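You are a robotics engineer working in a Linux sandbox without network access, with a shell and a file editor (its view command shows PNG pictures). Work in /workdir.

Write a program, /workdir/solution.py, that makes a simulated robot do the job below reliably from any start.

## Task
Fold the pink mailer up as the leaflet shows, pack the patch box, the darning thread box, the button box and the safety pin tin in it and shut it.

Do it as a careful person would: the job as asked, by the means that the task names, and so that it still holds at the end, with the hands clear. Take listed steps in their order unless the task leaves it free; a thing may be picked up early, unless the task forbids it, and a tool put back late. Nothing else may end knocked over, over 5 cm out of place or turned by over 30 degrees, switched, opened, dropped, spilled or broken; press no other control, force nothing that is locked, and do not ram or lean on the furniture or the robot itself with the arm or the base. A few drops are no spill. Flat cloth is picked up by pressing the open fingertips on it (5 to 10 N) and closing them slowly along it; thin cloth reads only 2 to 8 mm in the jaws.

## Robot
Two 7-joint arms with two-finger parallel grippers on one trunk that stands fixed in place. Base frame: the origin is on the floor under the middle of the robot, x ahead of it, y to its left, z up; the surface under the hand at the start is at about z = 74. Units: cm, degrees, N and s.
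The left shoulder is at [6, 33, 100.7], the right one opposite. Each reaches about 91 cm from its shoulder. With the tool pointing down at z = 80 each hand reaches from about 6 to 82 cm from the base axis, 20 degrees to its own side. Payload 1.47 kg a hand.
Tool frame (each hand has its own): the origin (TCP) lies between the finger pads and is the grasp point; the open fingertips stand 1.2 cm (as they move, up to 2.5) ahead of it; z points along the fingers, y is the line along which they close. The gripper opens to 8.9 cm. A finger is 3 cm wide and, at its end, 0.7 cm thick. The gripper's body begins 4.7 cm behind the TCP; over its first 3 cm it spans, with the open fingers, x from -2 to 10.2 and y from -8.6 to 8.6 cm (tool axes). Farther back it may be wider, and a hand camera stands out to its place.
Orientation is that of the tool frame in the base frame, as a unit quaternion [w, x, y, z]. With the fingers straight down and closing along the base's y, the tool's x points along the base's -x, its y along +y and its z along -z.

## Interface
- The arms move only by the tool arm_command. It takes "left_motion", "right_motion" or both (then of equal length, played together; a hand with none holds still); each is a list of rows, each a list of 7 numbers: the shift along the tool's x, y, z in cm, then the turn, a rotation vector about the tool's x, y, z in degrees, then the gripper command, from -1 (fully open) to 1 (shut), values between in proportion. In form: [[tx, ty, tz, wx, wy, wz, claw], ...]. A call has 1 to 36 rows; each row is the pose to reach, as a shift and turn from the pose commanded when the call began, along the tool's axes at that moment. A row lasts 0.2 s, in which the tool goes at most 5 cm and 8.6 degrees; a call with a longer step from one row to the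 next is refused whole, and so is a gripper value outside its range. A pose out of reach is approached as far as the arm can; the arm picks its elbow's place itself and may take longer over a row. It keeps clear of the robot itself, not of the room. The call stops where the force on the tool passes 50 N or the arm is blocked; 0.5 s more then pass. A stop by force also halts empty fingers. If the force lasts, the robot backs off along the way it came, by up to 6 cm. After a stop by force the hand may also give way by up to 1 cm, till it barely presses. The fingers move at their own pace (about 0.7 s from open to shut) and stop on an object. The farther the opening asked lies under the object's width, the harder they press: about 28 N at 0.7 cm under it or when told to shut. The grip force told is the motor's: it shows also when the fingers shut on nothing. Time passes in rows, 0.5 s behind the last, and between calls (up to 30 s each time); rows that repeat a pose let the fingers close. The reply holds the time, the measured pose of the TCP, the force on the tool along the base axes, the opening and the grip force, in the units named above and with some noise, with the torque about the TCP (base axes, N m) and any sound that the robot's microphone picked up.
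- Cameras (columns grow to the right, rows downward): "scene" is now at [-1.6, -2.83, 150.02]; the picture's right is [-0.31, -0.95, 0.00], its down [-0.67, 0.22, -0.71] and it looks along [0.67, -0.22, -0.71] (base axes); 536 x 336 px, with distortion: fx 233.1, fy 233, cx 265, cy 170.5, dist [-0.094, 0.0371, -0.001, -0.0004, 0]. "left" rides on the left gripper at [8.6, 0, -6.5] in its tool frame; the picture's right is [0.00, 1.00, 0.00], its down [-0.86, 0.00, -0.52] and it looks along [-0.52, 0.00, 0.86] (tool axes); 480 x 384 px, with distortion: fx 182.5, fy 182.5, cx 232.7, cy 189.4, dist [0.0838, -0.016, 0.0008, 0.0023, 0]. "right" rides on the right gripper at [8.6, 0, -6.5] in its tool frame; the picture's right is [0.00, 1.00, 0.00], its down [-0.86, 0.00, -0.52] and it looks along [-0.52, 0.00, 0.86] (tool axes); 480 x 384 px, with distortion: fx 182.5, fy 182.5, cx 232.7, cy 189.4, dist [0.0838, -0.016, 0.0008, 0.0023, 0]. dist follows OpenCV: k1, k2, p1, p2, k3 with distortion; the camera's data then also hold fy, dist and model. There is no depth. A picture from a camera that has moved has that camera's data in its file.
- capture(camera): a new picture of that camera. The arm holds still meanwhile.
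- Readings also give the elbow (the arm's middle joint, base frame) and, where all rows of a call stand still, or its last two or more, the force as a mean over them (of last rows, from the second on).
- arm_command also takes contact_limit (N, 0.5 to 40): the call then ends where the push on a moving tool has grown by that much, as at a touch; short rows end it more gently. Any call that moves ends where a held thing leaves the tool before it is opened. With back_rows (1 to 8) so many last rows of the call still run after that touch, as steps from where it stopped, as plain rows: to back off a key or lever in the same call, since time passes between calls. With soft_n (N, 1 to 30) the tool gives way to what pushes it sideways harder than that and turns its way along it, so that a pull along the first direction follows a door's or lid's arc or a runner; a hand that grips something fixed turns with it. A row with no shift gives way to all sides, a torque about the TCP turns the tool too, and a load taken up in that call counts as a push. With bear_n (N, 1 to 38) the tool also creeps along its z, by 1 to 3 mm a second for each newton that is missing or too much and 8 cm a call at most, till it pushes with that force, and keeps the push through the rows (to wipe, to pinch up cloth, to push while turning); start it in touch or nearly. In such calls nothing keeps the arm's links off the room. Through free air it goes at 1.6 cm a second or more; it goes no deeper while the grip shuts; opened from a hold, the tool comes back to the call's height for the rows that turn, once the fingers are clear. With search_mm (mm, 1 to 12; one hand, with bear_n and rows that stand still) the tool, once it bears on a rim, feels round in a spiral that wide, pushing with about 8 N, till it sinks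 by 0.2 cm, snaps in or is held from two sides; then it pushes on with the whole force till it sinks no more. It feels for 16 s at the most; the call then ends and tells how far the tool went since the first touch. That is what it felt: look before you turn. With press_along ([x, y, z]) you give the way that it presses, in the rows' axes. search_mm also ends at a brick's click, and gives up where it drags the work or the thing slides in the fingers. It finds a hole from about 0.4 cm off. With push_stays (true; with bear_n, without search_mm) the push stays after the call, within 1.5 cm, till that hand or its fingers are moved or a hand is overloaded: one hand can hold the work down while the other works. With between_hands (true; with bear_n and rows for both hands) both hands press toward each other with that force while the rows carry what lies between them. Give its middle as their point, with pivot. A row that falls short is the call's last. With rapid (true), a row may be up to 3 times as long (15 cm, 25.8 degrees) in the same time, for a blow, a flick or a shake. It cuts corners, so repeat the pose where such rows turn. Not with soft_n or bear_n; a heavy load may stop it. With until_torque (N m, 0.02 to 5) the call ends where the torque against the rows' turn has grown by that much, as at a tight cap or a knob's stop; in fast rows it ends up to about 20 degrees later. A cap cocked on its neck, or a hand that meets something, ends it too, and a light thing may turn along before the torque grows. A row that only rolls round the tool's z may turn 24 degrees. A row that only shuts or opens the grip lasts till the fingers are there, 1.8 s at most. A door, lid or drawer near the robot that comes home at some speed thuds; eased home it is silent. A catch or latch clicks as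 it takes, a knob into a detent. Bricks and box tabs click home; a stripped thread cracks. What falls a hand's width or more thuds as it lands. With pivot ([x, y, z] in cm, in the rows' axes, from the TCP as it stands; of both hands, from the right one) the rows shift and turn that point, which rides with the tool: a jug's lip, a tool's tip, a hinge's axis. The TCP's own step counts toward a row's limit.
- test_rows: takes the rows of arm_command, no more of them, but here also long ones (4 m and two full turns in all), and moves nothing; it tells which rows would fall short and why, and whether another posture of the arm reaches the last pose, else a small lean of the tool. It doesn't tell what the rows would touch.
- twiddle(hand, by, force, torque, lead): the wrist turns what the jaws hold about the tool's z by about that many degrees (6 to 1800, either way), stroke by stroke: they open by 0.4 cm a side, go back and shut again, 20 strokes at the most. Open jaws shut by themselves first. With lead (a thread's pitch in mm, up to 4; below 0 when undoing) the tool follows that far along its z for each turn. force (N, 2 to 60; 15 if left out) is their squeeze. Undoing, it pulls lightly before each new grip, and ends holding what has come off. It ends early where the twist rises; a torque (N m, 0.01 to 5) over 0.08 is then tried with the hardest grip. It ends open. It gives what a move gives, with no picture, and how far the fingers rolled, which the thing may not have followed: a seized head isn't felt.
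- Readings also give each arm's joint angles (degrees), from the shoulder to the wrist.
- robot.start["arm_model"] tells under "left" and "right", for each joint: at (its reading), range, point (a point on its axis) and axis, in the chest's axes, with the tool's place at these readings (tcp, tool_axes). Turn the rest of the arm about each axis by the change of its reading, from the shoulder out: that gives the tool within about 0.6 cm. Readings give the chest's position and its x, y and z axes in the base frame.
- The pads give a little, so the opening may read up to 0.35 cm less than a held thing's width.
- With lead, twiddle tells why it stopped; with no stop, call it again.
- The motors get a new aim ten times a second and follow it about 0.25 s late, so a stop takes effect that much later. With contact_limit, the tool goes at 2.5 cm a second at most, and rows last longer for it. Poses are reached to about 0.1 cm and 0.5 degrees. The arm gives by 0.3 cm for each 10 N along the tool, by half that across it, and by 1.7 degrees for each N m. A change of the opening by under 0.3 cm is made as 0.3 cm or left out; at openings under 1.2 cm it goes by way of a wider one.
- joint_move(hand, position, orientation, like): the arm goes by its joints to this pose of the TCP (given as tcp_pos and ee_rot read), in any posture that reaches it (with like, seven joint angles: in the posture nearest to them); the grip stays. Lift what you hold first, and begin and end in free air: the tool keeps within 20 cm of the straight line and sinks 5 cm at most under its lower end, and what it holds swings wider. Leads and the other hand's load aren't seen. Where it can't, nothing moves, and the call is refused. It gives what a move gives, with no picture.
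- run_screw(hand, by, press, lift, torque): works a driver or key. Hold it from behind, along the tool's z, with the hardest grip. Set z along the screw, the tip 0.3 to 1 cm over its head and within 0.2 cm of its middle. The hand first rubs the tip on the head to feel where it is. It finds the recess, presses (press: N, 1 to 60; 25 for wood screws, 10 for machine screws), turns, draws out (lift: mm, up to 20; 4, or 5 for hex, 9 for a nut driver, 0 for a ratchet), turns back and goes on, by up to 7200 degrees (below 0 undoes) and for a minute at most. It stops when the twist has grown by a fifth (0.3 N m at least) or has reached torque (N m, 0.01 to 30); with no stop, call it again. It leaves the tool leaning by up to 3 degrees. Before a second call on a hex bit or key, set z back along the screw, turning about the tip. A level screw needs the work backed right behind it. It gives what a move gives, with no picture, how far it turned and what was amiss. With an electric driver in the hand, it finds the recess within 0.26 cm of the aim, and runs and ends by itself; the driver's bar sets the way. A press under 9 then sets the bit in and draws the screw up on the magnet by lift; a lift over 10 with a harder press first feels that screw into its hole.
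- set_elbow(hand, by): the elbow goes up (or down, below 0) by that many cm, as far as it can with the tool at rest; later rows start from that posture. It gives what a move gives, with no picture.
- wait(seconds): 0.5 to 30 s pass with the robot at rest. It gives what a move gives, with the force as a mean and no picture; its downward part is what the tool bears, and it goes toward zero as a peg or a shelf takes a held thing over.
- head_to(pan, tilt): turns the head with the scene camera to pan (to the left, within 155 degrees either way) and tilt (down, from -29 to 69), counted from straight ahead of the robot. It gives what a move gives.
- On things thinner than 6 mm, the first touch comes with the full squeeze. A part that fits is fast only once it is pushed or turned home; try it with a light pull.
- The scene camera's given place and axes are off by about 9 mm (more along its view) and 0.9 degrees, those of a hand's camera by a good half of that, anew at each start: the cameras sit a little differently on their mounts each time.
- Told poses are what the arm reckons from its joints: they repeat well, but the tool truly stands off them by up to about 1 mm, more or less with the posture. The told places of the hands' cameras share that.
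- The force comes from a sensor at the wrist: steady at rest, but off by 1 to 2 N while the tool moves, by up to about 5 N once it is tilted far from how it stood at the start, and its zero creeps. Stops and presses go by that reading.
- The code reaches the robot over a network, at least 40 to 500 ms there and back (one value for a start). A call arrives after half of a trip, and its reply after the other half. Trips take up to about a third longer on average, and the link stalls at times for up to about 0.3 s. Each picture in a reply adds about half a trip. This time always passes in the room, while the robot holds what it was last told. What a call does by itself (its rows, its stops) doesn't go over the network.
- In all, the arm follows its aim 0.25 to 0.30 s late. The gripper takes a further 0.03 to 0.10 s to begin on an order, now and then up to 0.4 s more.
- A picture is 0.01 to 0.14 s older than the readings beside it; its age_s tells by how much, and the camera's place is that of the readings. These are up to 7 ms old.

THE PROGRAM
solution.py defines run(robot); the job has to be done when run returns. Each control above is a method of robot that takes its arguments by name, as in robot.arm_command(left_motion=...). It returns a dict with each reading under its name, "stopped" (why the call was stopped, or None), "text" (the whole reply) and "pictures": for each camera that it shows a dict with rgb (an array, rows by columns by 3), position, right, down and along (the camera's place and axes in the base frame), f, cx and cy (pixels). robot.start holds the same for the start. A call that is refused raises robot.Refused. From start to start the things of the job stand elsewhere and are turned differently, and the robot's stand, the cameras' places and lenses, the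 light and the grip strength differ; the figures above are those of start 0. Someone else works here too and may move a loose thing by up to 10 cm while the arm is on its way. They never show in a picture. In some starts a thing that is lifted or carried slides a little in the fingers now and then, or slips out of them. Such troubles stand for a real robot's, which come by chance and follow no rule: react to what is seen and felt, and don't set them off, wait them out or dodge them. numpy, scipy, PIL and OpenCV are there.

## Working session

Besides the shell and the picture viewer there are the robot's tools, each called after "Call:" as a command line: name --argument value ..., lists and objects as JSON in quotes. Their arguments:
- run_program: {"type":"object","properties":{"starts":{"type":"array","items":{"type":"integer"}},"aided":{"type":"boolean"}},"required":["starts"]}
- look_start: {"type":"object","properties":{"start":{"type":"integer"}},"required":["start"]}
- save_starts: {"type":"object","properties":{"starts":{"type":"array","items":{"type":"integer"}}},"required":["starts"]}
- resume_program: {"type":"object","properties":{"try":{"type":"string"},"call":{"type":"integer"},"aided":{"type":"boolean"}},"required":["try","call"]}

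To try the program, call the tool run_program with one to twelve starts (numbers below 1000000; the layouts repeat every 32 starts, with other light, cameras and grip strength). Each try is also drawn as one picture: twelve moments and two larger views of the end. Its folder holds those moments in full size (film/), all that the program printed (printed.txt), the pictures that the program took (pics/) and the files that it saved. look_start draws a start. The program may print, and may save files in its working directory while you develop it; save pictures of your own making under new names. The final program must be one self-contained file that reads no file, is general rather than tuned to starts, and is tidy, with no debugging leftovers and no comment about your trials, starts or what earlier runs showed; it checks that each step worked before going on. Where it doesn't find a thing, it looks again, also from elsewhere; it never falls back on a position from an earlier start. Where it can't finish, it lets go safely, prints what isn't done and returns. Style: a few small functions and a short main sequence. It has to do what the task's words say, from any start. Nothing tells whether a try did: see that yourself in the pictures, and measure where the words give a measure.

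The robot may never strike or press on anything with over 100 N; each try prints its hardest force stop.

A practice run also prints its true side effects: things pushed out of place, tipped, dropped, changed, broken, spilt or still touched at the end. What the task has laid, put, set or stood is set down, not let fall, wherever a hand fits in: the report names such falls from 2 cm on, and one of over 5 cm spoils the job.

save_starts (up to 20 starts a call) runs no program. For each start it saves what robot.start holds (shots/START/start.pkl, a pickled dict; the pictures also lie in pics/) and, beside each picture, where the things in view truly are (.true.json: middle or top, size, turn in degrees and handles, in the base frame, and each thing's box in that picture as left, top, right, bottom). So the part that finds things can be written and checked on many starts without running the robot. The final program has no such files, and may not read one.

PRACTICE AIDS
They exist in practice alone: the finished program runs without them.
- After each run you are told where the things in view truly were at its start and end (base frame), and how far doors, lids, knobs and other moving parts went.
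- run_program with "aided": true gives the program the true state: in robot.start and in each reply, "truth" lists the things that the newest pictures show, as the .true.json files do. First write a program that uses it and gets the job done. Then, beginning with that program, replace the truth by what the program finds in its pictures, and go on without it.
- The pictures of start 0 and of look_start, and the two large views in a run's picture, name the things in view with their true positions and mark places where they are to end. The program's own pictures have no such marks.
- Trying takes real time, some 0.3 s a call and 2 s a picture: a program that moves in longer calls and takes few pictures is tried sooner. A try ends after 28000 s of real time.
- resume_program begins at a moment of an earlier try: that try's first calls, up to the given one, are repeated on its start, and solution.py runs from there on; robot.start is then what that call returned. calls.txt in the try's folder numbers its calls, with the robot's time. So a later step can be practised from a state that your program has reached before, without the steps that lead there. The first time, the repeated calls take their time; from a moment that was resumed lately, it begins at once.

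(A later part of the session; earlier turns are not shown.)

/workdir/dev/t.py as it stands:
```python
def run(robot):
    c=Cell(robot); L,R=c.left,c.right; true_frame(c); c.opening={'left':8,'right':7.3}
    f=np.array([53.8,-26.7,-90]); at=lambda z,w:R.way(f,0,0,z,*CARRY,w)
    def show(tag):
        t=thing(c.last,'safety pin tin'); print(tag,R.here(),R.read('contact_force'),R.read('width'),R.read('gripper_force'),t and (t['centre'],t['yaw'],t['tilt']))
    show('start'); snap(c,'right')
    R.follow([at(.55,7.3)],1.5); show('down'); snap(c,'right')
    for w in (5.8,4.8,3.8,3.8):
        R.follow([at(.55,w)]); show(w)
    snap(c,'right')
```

```bash
cd /workdir; ls; cat mk.sh; cat dev/core.py
```

```text
__pycache__
dev
mk.sh
pics
runs
shots
solution.py
start0
tmp
cat dev/core.py dev/dbg.py dev/steps.py dev/t.py > solution.py; python3 -m py_compile solution.py
import cv2
import numpy as np
from scipy.spatial.transform import Rotation

TABLE = 74.0
DOWN = np.diag([-1.0, 1.0, -1.0])


def turn(axis, degrees):
    return Rotation.from_euler(axis, degrees, degrees=True).as_matrix()


def cs(degrees):
    return np.array([np.cos(np.radians(degrees)), np.sin(np.radians(degrees))])


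def fingertip(width):
    """How far the fingertips stand ahead of the TCP at this opening."""
    link = np.arccos((width / 2 - 0.9) / 5.5) - np.radians(49.85)
    return 1.2 + 3.5465 * np.sin(link) + 4.2039 * (np.cos(link) - 1)


def attitude(lean_x, lean_y, spin):
    """Tool axes with the wrist leaning toward +x and +y and the camera at the bearing spin."""
    return Rotation.from_rotvec([-lean_y, lean_x, 0], degrees=True).as_matrix() @ turn('z', spin - 180) @ DOWN


def tool_pose(way):
    axes = attitude(*way[3:6])
    return way[:3] - axes[:, 2] * fingertip(way[6]), axes


class Hand:
    """One arm. A waypoint is (fingertip x, y, z, lean x, lean y, spin, opening)."""

    def __init__(self, cell, name):
        self.cell, self.name = cell, name
        self.side = 1 if name == 'left' else -1

    def read(self, key):
        return np.array(self.cell.last[f'{self.name}_{key}'], float)

    def pose(self):
        return self.read('tcp_pos'), Rotation.from_quat(np.roll(self.read('ee_rot'), -1)).as_matrix()

    def here(self):
        """The measured pose as a waypoint in the base frame, with the opening last asked."""
        place, axes = self.pose()
        up = -axes[:2, 2]
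        lean = up / max(np.linalg.norm(up), 1e-9) * np.degrees(np.arccos(np.clip(-axes[2, 2], -1, 1)))
        flat = attitude(*lean, 0).T @ axes
        spin = np.degrees(np.arctan2(-flat[1, 0], flat[0, 0]))
        wound = self.side * (self.read('joint angles')[6] + 350)
        spin += 360 * round((wound - spin) / 360)
        width = self.cell.opening[self.name]
        return np.array([*(place + axes[:, 2] * fingertip(width)), *lean, spin, width])

    def way(self, frame, x, y, z, lean_x, lean_y, spin, width):
        """A waypoint given in a frame on the table, y counted toward this hand's own side."""
        flat = turn('z', frame[2])[:2, :2]
        return np.array([*(frame[:2] + flat @ [x, self.side * y]), TABLE + z,
                         *(flat @ [lean_x, self.side * lean_y]), frame[2] + self.side * spin, width])

    def poses(self, ways, speed):
        """Tool poses, one for each row, along straight legs through the waypoints."""
        out, last = [], self.here()
        for way in ways:
            step = np.linalg.norm(tool_pose(way)[0] - tool_pose(last)[0]) / min(speed, 4.0)
            swing = np.linalg.norm((way - last)[3:6]) / 7.5
            count = int(max(1, np.ceil(max(step, swing))))
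            out += [last + (way - last) * k / count for k in range(1, count + 1)]
            last = way
        return out + [last]

    def rows(self, ways):
        place, axes = self.pose()
        rows = []
        for way in ways:
            to_place, to_axes = tool_pose(way)
            twist = Rotation.from_matrix(axes.T @ to_axes).as_rotvec(degrees=True)
            rows.append([*(axes.T @ (to_place - place)), *twist, np.clip(1 - 2 * way[6] / 8.9, -1, 1)])
        return np.array(rows).tolist()

    def follow(self, ways, speed=4.0, **options):
        """Play the waypoints; returns why the arm stopped, or None."""
        todo = self.poses(ways, speed)
        while todo:
            part, todo = todo[:36], todo[36:]
            self.cell.call('arm_command', **{f'{self.name}_motion': self.rows(part)}, **options)
            self.cell.opening[self.name] = part[-1][6]
            if self.cell.last['stopped']:
                return self.cell.last['stopped']
            if todo:
                todo = self.poses(todo[:-1] or todo, 4.0)

    def go(self, *spots, speed=4.0, **options):
        """Follow waypoints given in the mailer's frame."""
        return self.follow([self.way(self.cell.frame, *spot) for spot in spots], speed, **options)

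    def rise(self, height):
        for _ in range(3):
            way = self.here()
            way[2] = max(way[2], TABLE + height)
            if not self.follow([way]):
                break

    def bear(self, ways, force, along, speed=1.0, **options):
        """Follow the waypoints while pushing with that force along a direction of the base frame."""
        return self.follow(ways, speed, bear_n=force, press_along=(self.pose()[1].T @ along).tolist(), **options)

    def press(self, force):
        """Bear straight down, with no side load; the push stays until the hand moves again."""
        for _ in range(4):
            self.bear([self.here()] * 4, force, [0, 0, -1], push_stays=True)
            if self.read('contact_force')[2] > 0.7 * force:
                break
        way = self.here()
        way[:2] += self.read('contact_force')[:2] / 12
        self.bear([way] * 2, force, [0, 0, -1], push_stays=True)


class Cell:
    def __init__(self, robot):
        self.robot, self.last = robot, robot.start
        self.opening = {name: float(self.last[f'{name}_width']) for name in ('left', 'right')}
        self.left, self.right = Hand(self, 'left'), Hand(self, 'right')
        self.frame = np.zeros(3)

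    def call(self, control, **arguments):
        self.last = {**self.last, **getattr(self.robot, control)(**arguments)}
        return self.last
```

```bash
cd /workdir; cat dev/steps.py; cat dev/dbg.py; cat dev/t_pack.py; sed -n '/^def run/,$p' runs/044_start19/solution.py
```

```text
FRONT, BACK, SIDE, RIM = 5.13, 5.16, 9.32, 7.85
HOLD = (0, 35, 270)
DEEP = 2.9


def pin(hand, x, y, width):
    """Hold the flat card down with open fingers."""
    hand.go((x, y, 10, *HOLD, width))
    hand.go((x, y, 3, *HOLD, width), (x, y, 1.7, *HOLD, width), speed=2.5)
    hand.press(32)


def lift_edge(hand, edge, inward, length, grip, height):
    """Raise a flat edge by the friction of one pad and lay it back, so that it stays a little up."""
    inward = np.array(inward)

    def spot(advance, z):
        return (*(edge + inward * (advance + 4.445)), z + 0.2, *(-2.6 * inward), grip, 8.9)

    def arc(z):
        return length - np.sqrt(length ** 2 - z ** 2)

    frame = hand.cell.frame
    along = (hand.way(frame, *spot(1, 0)) - hand.way(frame, *spot(0, 0)))[:3]
    for _ in range(3):
        hand.go(spot(-1.2, 9))
        hand.go(spot(-1.2, 2), spot(-1.2, 0), speed=1.5)
        hand.bear([hand.way(frame, *spot(-1.2, 0.07))] * 14, 8, along)
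        start = (hand.here() - hand.way(frame, *spot(0, 0)))[:3] @ along
        log(hand.cell, 'pre', hand)
        hand.go(*[spot(start + 0.15 * min(z, 1) + 0.01 * z + arc(z), z) for z in (0.2, 0.4, 0.7, *np.linspace(1, height, 12))])
        held = hand.read('contact_force') @ along < -1
        log(hand.cell, 'lift', hand)
        hand.go(*[spot(start + arc(z), z) for z in np.linspace(height, 4, 5)], spot(-2, 4), speed=2)
        if held:
            return


def front_spot(angle, y=3):
    x, z = np.array([-FRONT, 0.15]) + 6.3 * cs(180 - angle) + 0.6 * cs(270 - angle)
    return (x, y, max(z, 0.7), -40, 0, 270, 0)


def back_spot(angle, radius=21, lean=45):
    x, z = np.array([BACK, 0.15]) + radius * cs(angle) + (0.3 + 1.5 * cs(angle)[1]) * cs(angle - 90)
    return (x, 5, max(z, 0.7), 0, lean, 360, 0)


def raise_walls(c):
    L, R = c.left, c.right
    L.go((-10, 8, 14, -2.6, 0, 270, 8.9))
    pin(R, 9.3, 0, 4.5)
    lift_edge(L, (-12.8, 3), (1, 0), 17.8, 270, 12)
    L.go((-16, 3, 6, -40, 0, 270, 0), (-14.5, 3, 0.7, -40, 0, 270, 0), front_spot(0))
    R.rise(10)
    pin(R, 0, 3, 2); log(c, 'pin', R)
    L.go(*[front_spot(a) for a in range(10, 81, 10)], speed=1.5); log(c, 'fw', L)
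    L.go(front_spot(50), (-15, 3, 7, -40, 0, 270, 0), (-12, 12, 16, 0, 0, 300, 0),
         (10, 22, 16, 0, 45, 360, 0), (26, 12, 8, 0, 45, 360, 0), (26, 10, 0.7, 0, 45, 360, 0), back_spot(0))
    L.go(*[back_spot(a) for a in range(10, 71, 10)], speed=2); log(c, 'bw', L)
    L.go(*[back_spot(a) for a in range(60, 19, -10)]); log(c, 'bw', L)
    R.rise(12); true_frame(c)
    pin(R, 0, 20, 8); log(c, 'pin', R)
    L.go(*[back_spot(a) for a in range(30, 131, 10)], back_spot(134, 21, 15), speed=2); log(c, 'bw', L)
    L.go(back_spot(133, 8, 15), (1.2, 5, 5.5, 0, 15, 360, 0), speed=2); log(c, 'bw', L)
    L.go((0.4, 5, 3.2, 0, 15, 360, 0), speed=0.5)
    for _ in range(14):
        way = L.here()
        way[2] += max(TABLE + DEEP - way[2], -0.25 if L.read('contact_force')[2] < 21 else 0)
        L.follow([way]); log(c, 'press', L)
    L.go(back_spot(130, 9, 15), back_spot(125, 21, 15), back_spot(120),
         *[back_spot(a) for a in range(110, 69, -10)], (14, 20, 22, 0, 45, 360, 0), speed=2); log(c, 'rel', L); print(ANG['bW'])
    L.go((-14, 18, 18, 0, 0, 300, 0), (-15, -3, 9, -40, 0, 270, 0), (-14, -3, 3, -40, 0, 270, 0), front_spot(20, -3))
    L.go(*[front_spot(a, -3) for a in range(30, 146, 5)], speed=1.5); log(c, 'fw', L)
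    L.press(13); log(c, 'press', L)
    c.call('wait', seconds=10)
    L.go(*[front_spot(a, -3) for a in range(130, 59, -10)], (-12, 6, 12, -40, 0, 270, 0), (-8, 22, 16, 0, 45, 360, 0), (-8, 22, 16, 0, 45, 540, 0)); log(c, 'rel', L, True)
    R.rise(14)


def pinch_front(hand):
    """Hold the box by its front wall, upright and down on the table."""
    hand.go((-FRONT - 0.5, 4.3, 14, *HOLD, 6))
    hand.go((-FRONT - 0.5, 4.3, 5, *HOLD, 6), (-FRONT, 4.3, 5, *HOLD, 3), speed=2)
    hand.go(*[(-FRONT, 4.3, 5, *HOLD, w) for w in (2, 1.5, 1, 0.5, 0, 0, 0)])
    hand.press(7)


def let_go(hand):
    way = hand.here()
    way[2] += 0.1
    way[6] = 5
    way[:3] += hand.pose()[1][:, 2] * (fingertip(5) - fingertip(0))
    hand.follow([way] * 3)
    hand.rise(16)


def fold_ear(hand, end):
    pose = (0, 45, 540, 0)
    path = [(11, 15), (11, 11.2), (9.2, 11.7)] if end > 0 else [(9.5, 15), (9, 12.3)]
    for angle in range(-24, 76, 12):
        x, y = np.array([FRONT, 9.0]) + 3.6 * cs(90 + angle) + 0.15 * cs(angle)
        path.append((x + 1.5, y + 0.46))
    path += [(1.7, 9.6), (1.6, 7.5), (1.6, 6.1)]
    spots = [(end * x, y, 1.1, *pose) for x, y in path]
    hand.go((end * 10, 19, 6, *pose), spots[0])
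    hand.go(*spots[1:], speed=1); log(hand.cell, 'ear', hand)
    hand.cell.call('wait', seconds=3)
    hand.go((end * 1.6, 12, 1.5, *pose), (end * 1.6, 18, 5, *pose), speed=2); log(hand.cell, 'rel', hand)


def roll_spot(angle):
    hinge, radius = ((SIDE, 0.15), 13.3) if angle <= 90 else ((SIDE, RIM), 5.6)
    pose = (np.interp(angle, [60, 100], [0, -10]), np.interp(angle, [60, 100, 150], [40, 10, 0]),
            np.interp(angle, [60, 120], [270, 180]))
    width = np.interp(angle, [120, 180], [0, 6])
    normal = cs(angle - 90)
    gap = 0.15 + abs(normal @ attitude(*pose)[1:, :2]) @ [1.5, 0.65]
    y, z = hinge + radius * cs(angle) + gap * normal
    return (-1, y + width / 2, z, *pose, width)


def roll_side(hand, holder):
    c = hand.cell
    level = holder.here()
    holder.follow([level + holder.way(c.frame, 0, 1.15, 0.93, 0, 12, 0, 0) - holder.way(c.frame, *[0] * 7)], 0.3); log(c, 'tilt', holder)
    hand.go((-2, 26, 16, 0, 40, 270, 0), (-1, 27.5, 8, 0, 40, 270, 0), (-1, 27.2, 3.3, 0, 40, 270, 0))
    hand.go(roll_spot(20), roll_spot(30), speed=1.5); log(c, 'under', hand)
    holder.follow([level], 0.3)
    holder.press(7); log(c, 'level', holder)
    hand.go(*[roll_spot(a) for a in range(40, 91, 10)], speed=2); log(c, 'side', hand, True)
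    hand.go(*[roll_spot(a) for a in range(100, 141, 10)], speed=1); log(c, 'roll', hand)
    hand.go(*[roll_spot(a) for a in range(150, 181, 10)], speed=1); log(c, 'roll', hand)
    hand.go((-0.3, 7.2, 3.7, -10, 0, 180, 6), speed=0.7); log(c, 'down', hand)
    for w0, w1 in ((6, 2), (2, 1.5), (1.5, 0)):
        hand.go(*[(-0.3, 9.5 - max(w, 1) / 2, 3.7, -10, 0, 180, w) for w in np.linspace(w0, w1, 8)]); log(c, 'shut', hand); print(hand.read('gripper_force'))
    hand.go(*[(-0.3, 9, 3.9, -10, 0, 180, 2)] * 3); log(c, 'open', hand, True)
    hand.go((-0.3, 9, 2.2, -10, 0, 180, 2)); log(c, 'deep', hand)
    hand.bear([hand.here()] * 8, 12, [0, 0, -1]); log(c, 'seat', hand, True)
    hand.go((-0.3, 9, 3.9, -10, 0, 180, 2)); log(c, 'up', hand, True)
    hand.rise(16)


def swap(c, holder, worker):
    let_go(worker); true_frame(c)
    worker.go((-6, 22, 18, 0, 35, 300, 0))
    holder.go((-6, 12, 18, *HOLD, 6))
    pinch_front(holder); log(c, 'pinch', holder)


CARRY = (-10, 0, 180)
LID = 7.87


def pack(hand, item, level):
    c = hand.cell
    x, y, yaw, width = item
    frame = np.array([x, y, hand.side * ((hand.side * yaw - 15) % 180 + 15)])
    at = lambda z, w: hand.way(frame, 0, 0, z, *CARRY, w)
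    hand.go((-8, 22, 16, *CARRY[:2], 270, 8))
    hand.follow([at(14, width + 2.5), at(5, width + 2.5)])
    hand.follow([at(0.55, width + 2.5)], 1.5)
    hand.follow([at(0.55, w) for w in (width + 1, width, *[width - 1] * 3)]); log(c, 'grip', hand); print(hand.read('width'), hand.read('gripper_force'))
    hold = width - 1
    hand.follow([at(4, hold), at(13, hold)], 2.5); log(c, 'lift', hand)
    hand.go((-6, 20, 13, *CARRY[:2], 225, hold), (-3, 5, 12, *CARRY, hold), (-1, 0, 11, *CARRY, hold), speed=3)
    hand.go((0.6, 0, 10.5, *CARRY, hold), (0.6, 0, level + 1.6, *CARRY, hold), speed=1.5); log(c, 'in', hand)
    hand.go((0.6, 0, level, *CARRY, hold), speed=0.3, contact_limit=3); log(c, 'down', hand)
    way = hand.here()
    way[2] += 0.05
    way[6] = width + 0.9
    way[:3] += hand.pose()[1][:, 2] * (fingertip(way[6]) - fingertip(hold))
    hand.follow([way] * 3); log(c, 'open', hand)
    hand.rise(12)
    hand.go((-4, 4, 14, *CARRY, way[6]), (-8, 22, 16, *CARRY[:2], 270, 8))


def hold_rim(hand):
    pose = (-25, 0, 180, 8)
    hand.go((-8, 10, 16, *pose), (-FRONT, 1, 11, *pose))
    hand.go((-FRONT, 1, 8.5, *pose), speed=1.5)
    hand.press(20); log(hand.cell, 'rim', hand, True)


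def wing_spot(angle):
    x, y = np.array([BACK, 8.22]) + np.interp(angle, [110, 160], [5.3, 3.4]) * cs(90 + angle) + 0.15 * cs(angle)
    front = x + np.interp(angle, [70, 90], [0.65, 0])
    back = BACK + np.interp(angle, [90, 135], [2, 0.15])
    return ((front + back) / 2, y + 0.75, 11.7, 0, 60, 450, back - front)


def fold_wing(hand):
    c = hand.cell
    hand.go((-4, 24, 18, 0, 30, 360, 1), (9, 22, 16, 0, 60, 450, 1), (8.5, 14.3, 11.7, 0, 60, 450, 1))
    for part in (range(0, 50, 10), range(50, 100, 10), range(100, 140, 10), range(140, 161, 5)):
        hand.go(*[wing_spot(a) for a in part], speed=1); log(c, 'wing', hand)
    c.call('wait', seconds=3); print(hand.read('width'))
    hand.go(*[wing_spot(a) for a in range(150, 79, -10)], (3.5, 20, 14, 0, 60, 450, 7), speed=2); log(c, 'rel', hand, True)


def flap_spot(angle, width, y=5.2):
    lid = np.interp(angle, [0, 20], [0, 8])
    x, z = np.array([BACK, LID]) + 9.96 * cs(90 + lid) + 4.3 * cs(90 + lid + angle)
    return (x, y, z, 0, 90, 450 - lid - angle, width)


def fold_flap(hand):
    c = hand.cell
    hand.go(flap_spot(0, 5, 16), flap_spot(0, 5), speed=3)
    hand.go(*[flap_spot(0, w) for w in (4, 3, 2, 1, 0, 0, 0)]); log(c, 'pinch', hand)
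    for part in (range(5, 35, 5), range(35, 91, 5)):
        hand.go(*[flap_spot(a, 0) for a in part]); log(c, 'flap', hand)
    c.call('wait', seconds=3)
    hand.go(*[flap_spot(a, 0) for a in range(80, 49, -10)], *[flap_spot(50, 3)] * 3, flap_spot(50, 3, 16)); log(c, 'rel', hand, True)
    hand.go((-4, 24, 22, 0, 30, 360, 7))


def fork_spot(lid, flap, width=5.8):
    x, z = np.array([BACK, LID]) + 9.96 * cs(90 + lid) + 0.15 / cs(flap / 2)[0] * cs(lid + flap / 2)
    back, front = np.tan(np.radians([lid, 180 - lid - flap]))
    depth = width / (back + front)
    return (x + depth * back - width / 2, 0, z - depth, 0, 0, 270, width)


def shut_lid(hand):
    c = hand.cell
    hand.go((-2, 14, 27, 0, 0, 270, 7), (3.5, 0, 26, 0, 0, 270, 7))
    hand.go((3.2, 0, 18, 0, 0, 270, 7), speed=1.5); log(c, 'top', hand)
    for lid, flap in ((8, 92), (14, 97), (20, 102), (28, 108), (36, 113), (44, 115), (50, 115), (56, 114)):
        hand.go(fork_spot(lid, flap), speed=1); log(c, f'{lid}/{flap}', hand)
    snap(c)
    hand.go((-2.3, 0, 9.9, 0, 0, 270, 8), speed=1); log(c, 'open', hand)
    hand.go((-3.6, 0, 9.2, 0, 0, 270, 8), (-5, 0, 8.3, 0, 0, 270, 8), speed=1); log(c, 'low', hand)
    hand.press(12); log(c, 'press', hand, True)
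    c.call('wait', seconds=15)
    hand.rise(16); log(c, 'rel', hand, True)

# ---------------- development helpers ----------------
np.set_printoptions(precision=1, suppress=True, linewidth=200)
_SH={'left':'L','right':'R','front':'f','back':'b','ear':'E','wall':'W','inner':'i','outer':'o','top':'t','lid':'l','wing':'G','tuck':'T','flap':''}
ANG={}
def angles(r):
    a={''.join(_SH[w] for w in t['name'].split()[2:]):t['now'] for t in r.get('truth',[]) if 'now' in t}
    ANG.update(a); return a
def thing(r,name='pink mailer'):
    for t in r.get('truth',[]):
        if t['name']==name: return t
def true_frame(c):
    m=thing(c.last)
    if m: c.frame=np.array([*m['centre'][:2],(m['yaw']+90+180)%360-180])
    return c.frame
def dbg_panels(A):
    g=lambda k:A.get(k,0.)
    def H(p,ax,a):
        T=np.eye(4); R=Rotation.from_rotvec(np.array(ax,float)*a,degrees=True).as_matrix(); p=np.array([*p,.15]); T[:3,:3]=R; T[:3,3]=p-R@p; return T
    rect=lambda x0,x1,y0,y1:[(x0,y0),(x1,y0),(x1,y1),(x0,y1)]
    P={'base':(np.eye(4),rect(-5.15,5.15,-9.3,9.3))}
    f=H((-5.13,0),(0,1,0),g('fW')); b=H((5.16,0),(0,-1,0),g('bW')); l=b@H((12.88,0),(0,-1,0),g('l'))
    P['fW']=(f,rect(-12.8,-5.13,-9,9)); P['bW']=(b,rect(5.16,12.88,-9,9)); P['l']=(l,rect(12.88,22.84,-8.22,8.22))
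    P['T']=(l@H((22.84,0),(0,-1,0),g('T')),[(22.84,-7.75),(28.5,-7.75),(29.85,-6.4),(29.85,6.4),(28.5,7.75),(22.84,7.75)])
    for n,s in (('L',1),('R',-1)):
        m=lambda q,sx=1:[(sx*x,s*y) for x,y in q]; ax=(s,0,0)
        ear=[(5.45,9),(12.65,9),(12.55,11.2),(11.1,13.7),(5.45,13.7)]
        P[n+'fE']=(f@H((0,9*s),ax,g(n+'fE')),m(ear,-1)); P[n+'bE']=(b@H((0,9*s),ax,g(n+'bE')),m(ear))
        P[n+'G']=(l@H((0,8.22*s),ax,g(n+'lG')),m([(13.1,8.22),(13.3,9.6),(14.3,11.7),(16,13.8),(18,15.2),(19.8,14.5),(21.2,11.6),(22.3,8.22)]))
        o=H((0,9.32*s),ax,g(n+'oW')); t=o@H((0,17.02*s),ax,g(n+'Wt')); i=t@H((0,17.7*s),ax,g(n+'iW'))
        P[n+'oW']=(o,m(rect(-5.3,5.3,9.32,17.02))); P[n+'iW']=(i,m([(-4.9,17.7),(4.9,17.7),(4.6,25.3),(-4.6,25.3)]))
    return P
def dbg_grip(w):
    t=fingertip(w); out={}
    def box(x0,x1,y0,y1,z0,z1,s=.8):
        g=np.meshgrid(*[np.linspace(a,b,max(2,int(abs(b-a)/s)+1)) for a,b in ((x0,x1),(y0,y1),(z0,z1))]); return np.stack(g,-1).reshape(-1,3)
    both=lambda p:np.vstack([p,p*[1,-1,1]])
    out['tip']=both(box(-1.5,1.5,w/2,w/2+.6,t-1.1,t-.05,.3))
    out['finger']=both(box(-1.4,1.4,w/2,w/2+1.15,t-4,t-1.2,.4))
    k=5+.41*w
    out['knuckle']=both(np.vstack([box(-1.5,1.5,w/2+1,w/2+2.5,t-5.7,t-5.2,.6),box(-1.6,1.6,1,k,-5,-3.8,.6)]))
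    out['body']=box(-3.7,3.7,-4.6,4.6,-12,-6,1.2); out['palm']=box(-2,2,-4,4,-6,-4.7,1.)
    out['conn']=box(-5.8,-3.7,-1.5,1.5,-12.2,-8.3,1.); out['cam']=box(3.7,11,-2.1,2.1,-10,-6.6,1.)
    out['wrist']=box(-4,4,-4,4,-28,-12,2.)
    return out
def dbg_near(c,h,A=None,lim=.45,way=None):
    place,axes=h.pose() if way is None else tool_pose(way); w=float(h.read('width')) if way is None else way[6]
    Q=turn('z',c.frame[2]); M=np.array([*c.frame[:2],TABLE]); res=[]
    pan=dbg_panels(ANG if A is None else A)
    for gn,p in dbg_grip(max(w,0)).items():
        q=(p@axes.T+place-M)@Q
        if gn!='tip' and q[:,2].min()<lim: res.append(f'{gn}-table{q[:,2].min():.1f}')
        for pn,(T,poly) in pan.items():
            u=(q-T[:3,3])@T[:3,:3]; v=u[abs(u[:,2]-.15)<lim+.3]
            if not len(v): continue
            poly=np.array(poly); e=np.roll(poly,-1,0)-poly; n=np.c_[e[:,1],-e[:,0]]/np.linalg.norm(e,axis=1)[:,None]
            if (n[0]@(poly.mean(0)-poly[0]))>0: n=-n
            d=np.hypot(np.maximum(((v[:,None,:2]-poly)*n).sum(-1).max(1),0),np.maximum(abs(v[:,2]-.15)-.15,0)).min()
            if d<lim: res.append(f'{gn}-{pn}{d:.1f}')
    return res
def dbg_hands(pa,wa,pb,wb):
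    from scipy.spatial import cKDTree
    P=[np.vstack(list(dbg_grip(max(w,0)).values()))@p[1].T+p[0] for p,w in ((pa,wa),(pb,wb))]
    return cKDTree(P[0]).query(P[1][::3],distance_upper_bound=4)[0].min()
_last={}
def log(c,tag='',h=None,full=False):
    r=c.last; A=angles(r); m=thing(r); Q=turn('z',c.frame[2]); s=f'{tag:6s}#{c.n}'
    for k in ([h] if h else [c.left,c.right]):
        s+=f" {k.name[0].upper()}{(Q.T@(k.here()[:3]-[*c.frame[:2],TABLE]))} F{Q.T@k.read('contact_force')}"
        if c.opening[k.name]<1.5 and k.read('width')>.1: s+=f" w{k.read('width'):.2f}"
    s+=' '+' '.join(f'{k}={v:.0f}' for k,v in sorted(A.items()) if (abs(v-_last.get(k,0))>1.5 or full and abs(v)>1.5))
    _last.update({k:v for k,v in A.items() if abs(v-_last.get(k,0))>1.5})
    if m:
        d=np.r_[Q[:2,:2].T@(m['centre'][:2]-c.frame[:2]),(m['yaw']+90-c.frame[2]+180)%360-180]
        if abs(d[:2]).max()>.15 or abs(d[2])>.9 or m['tilt']>1: s+=f" dM{d} tilt{m['tilt']}"
    if h: s+=' '+','.join(dbg_near(c,h))
    print(s,flush=True)
_call=Cell.call; Cell.n=0
def _dcall(c,control,**a):
    r=_call(c,control,**a); c.n+=1; angles(r)
    with open('trace.txt','a') as f: f.write(repr((c.n,control,[(h.here().round(1).tolist(),r[h.name+'_joint angles'],r[h.name+'_elbow']) for h in (c.left,c.right)],dict(ANG)))+'\n')
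    ex=[x for x in r['text'].split('head pan, tilt')[-1].split('\n')[1:] if x and not x.startswith(('stops so far','Pictures','truth','hardest press'))]
    ex+=[l for l in r['text'].split('head pan, tilt')[0].split('\n') if 'reach' in l or 'sound' in l or 'hear' in l]
    ex=[x.replace('; the commanded pose is now the measured one','') for x in ex if 'left the tool' not in x]
    if ex and control!='capture': print(f'  !{c.n}',' | '.join(ex)[:220],flush=True)
    return r
Cell.call=_dcall
_poses=Hand.poses
def _dposes(h,ways,speed):
    out=_poses(h,ways,speed); o=h.cell.right if h.side>0 else h.cell.left
    if np.linalg.norm(np.array(out)[:,:3]-o.here()[:3],axis=1).min()<35 and DBG_HANDS:
        d=min(dbg_hands(tool_pose(w),w[6],o.pose(),float(o.read('width'))) for w in out[::max(1,len(out)//8)]+[out[-1]])
        if d<2: print(f'  HANDS {d:.1f} at call {h.cell.n+1}')
    return out
DBG_HANDS=True
Hand.poses=_dposes
def snap(c,cam='scene'): c.call('capture',camera=cam)
ITEMS=dict(patch=(56.3,35.4,68,5.2),thread=(42.7,-28.8,-16,5.0),button=(43.5,37.6,9,4.4),tin=(53.8,-26.7,90,4.8))
def items(c):
    Q=turn('z',c.frame[2])
    print([(t['name'][:5],(Q.T@(t['centre']-np.array([*c.frame[:2],74]))).round(1).tolist(),round(t['yaw']-c.frame[2])%180,t['tilt']) for t in c.last['truth'] if 'tilt' in t])
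def run(robot):
    c=Cell(robot); L,R=c.left,c.right; true_frame(c); c.opening={'left':2,'right':5}
    R.go((-8, 22, 16, *CARRY[:2], 270, 8))
    for h,n,z in ((L,'patch',.3),(R,'thread',1.9),(L,'button',3.6),(R,'tin',5.2)):
        true_frame(c); pack(h,ITEMS[n],z); items(c)
    true_frame(c); hold_rim(L); fold_wing(R); R.go((-8,24,18,0,20,300,8)); L.rise(14); L.go((-8,24,18,0,20,300,1))
    true_frame(c); hold_rim(R); fold_wing(L); fold_flap(L); R.rise(14); R.go((-8,24,18,0,20,300,8))
    true_frame(c); shut_lid(L); L.go((-8,24,18,0,20,300,1)); c.call('wait',seconds=20); log(c,'end',None,True); snap(c)
def run(robot):
    c=Cell(robot); L,R=c.left,c.right; true_frame(c)
    raise_walls(c); true_frame(c)
    pinch_front(R); log(c,'pinch',R,True)
    fold_ear(L,-1); fold_ear(L,1); L.go((-4,22,16,0,45,540,0),(-4,22,16,0,45,360,0))
    swap(c,L,R); R.go((-8, 22, 16, 0, 45, 360, 0), (-8, 22, 16, 0, 45, 540, 0))
    fold_ear(R,-1); fold_ear(R,1); R.go((-4,22,16,0,45,540,0),(-4,22,16,0,45,360,0))
    roll_side(R,L)
    swap(c,R,L)
    roll_side(L,R); let_go(R); log(c,'end',None,True); snap(c)
```

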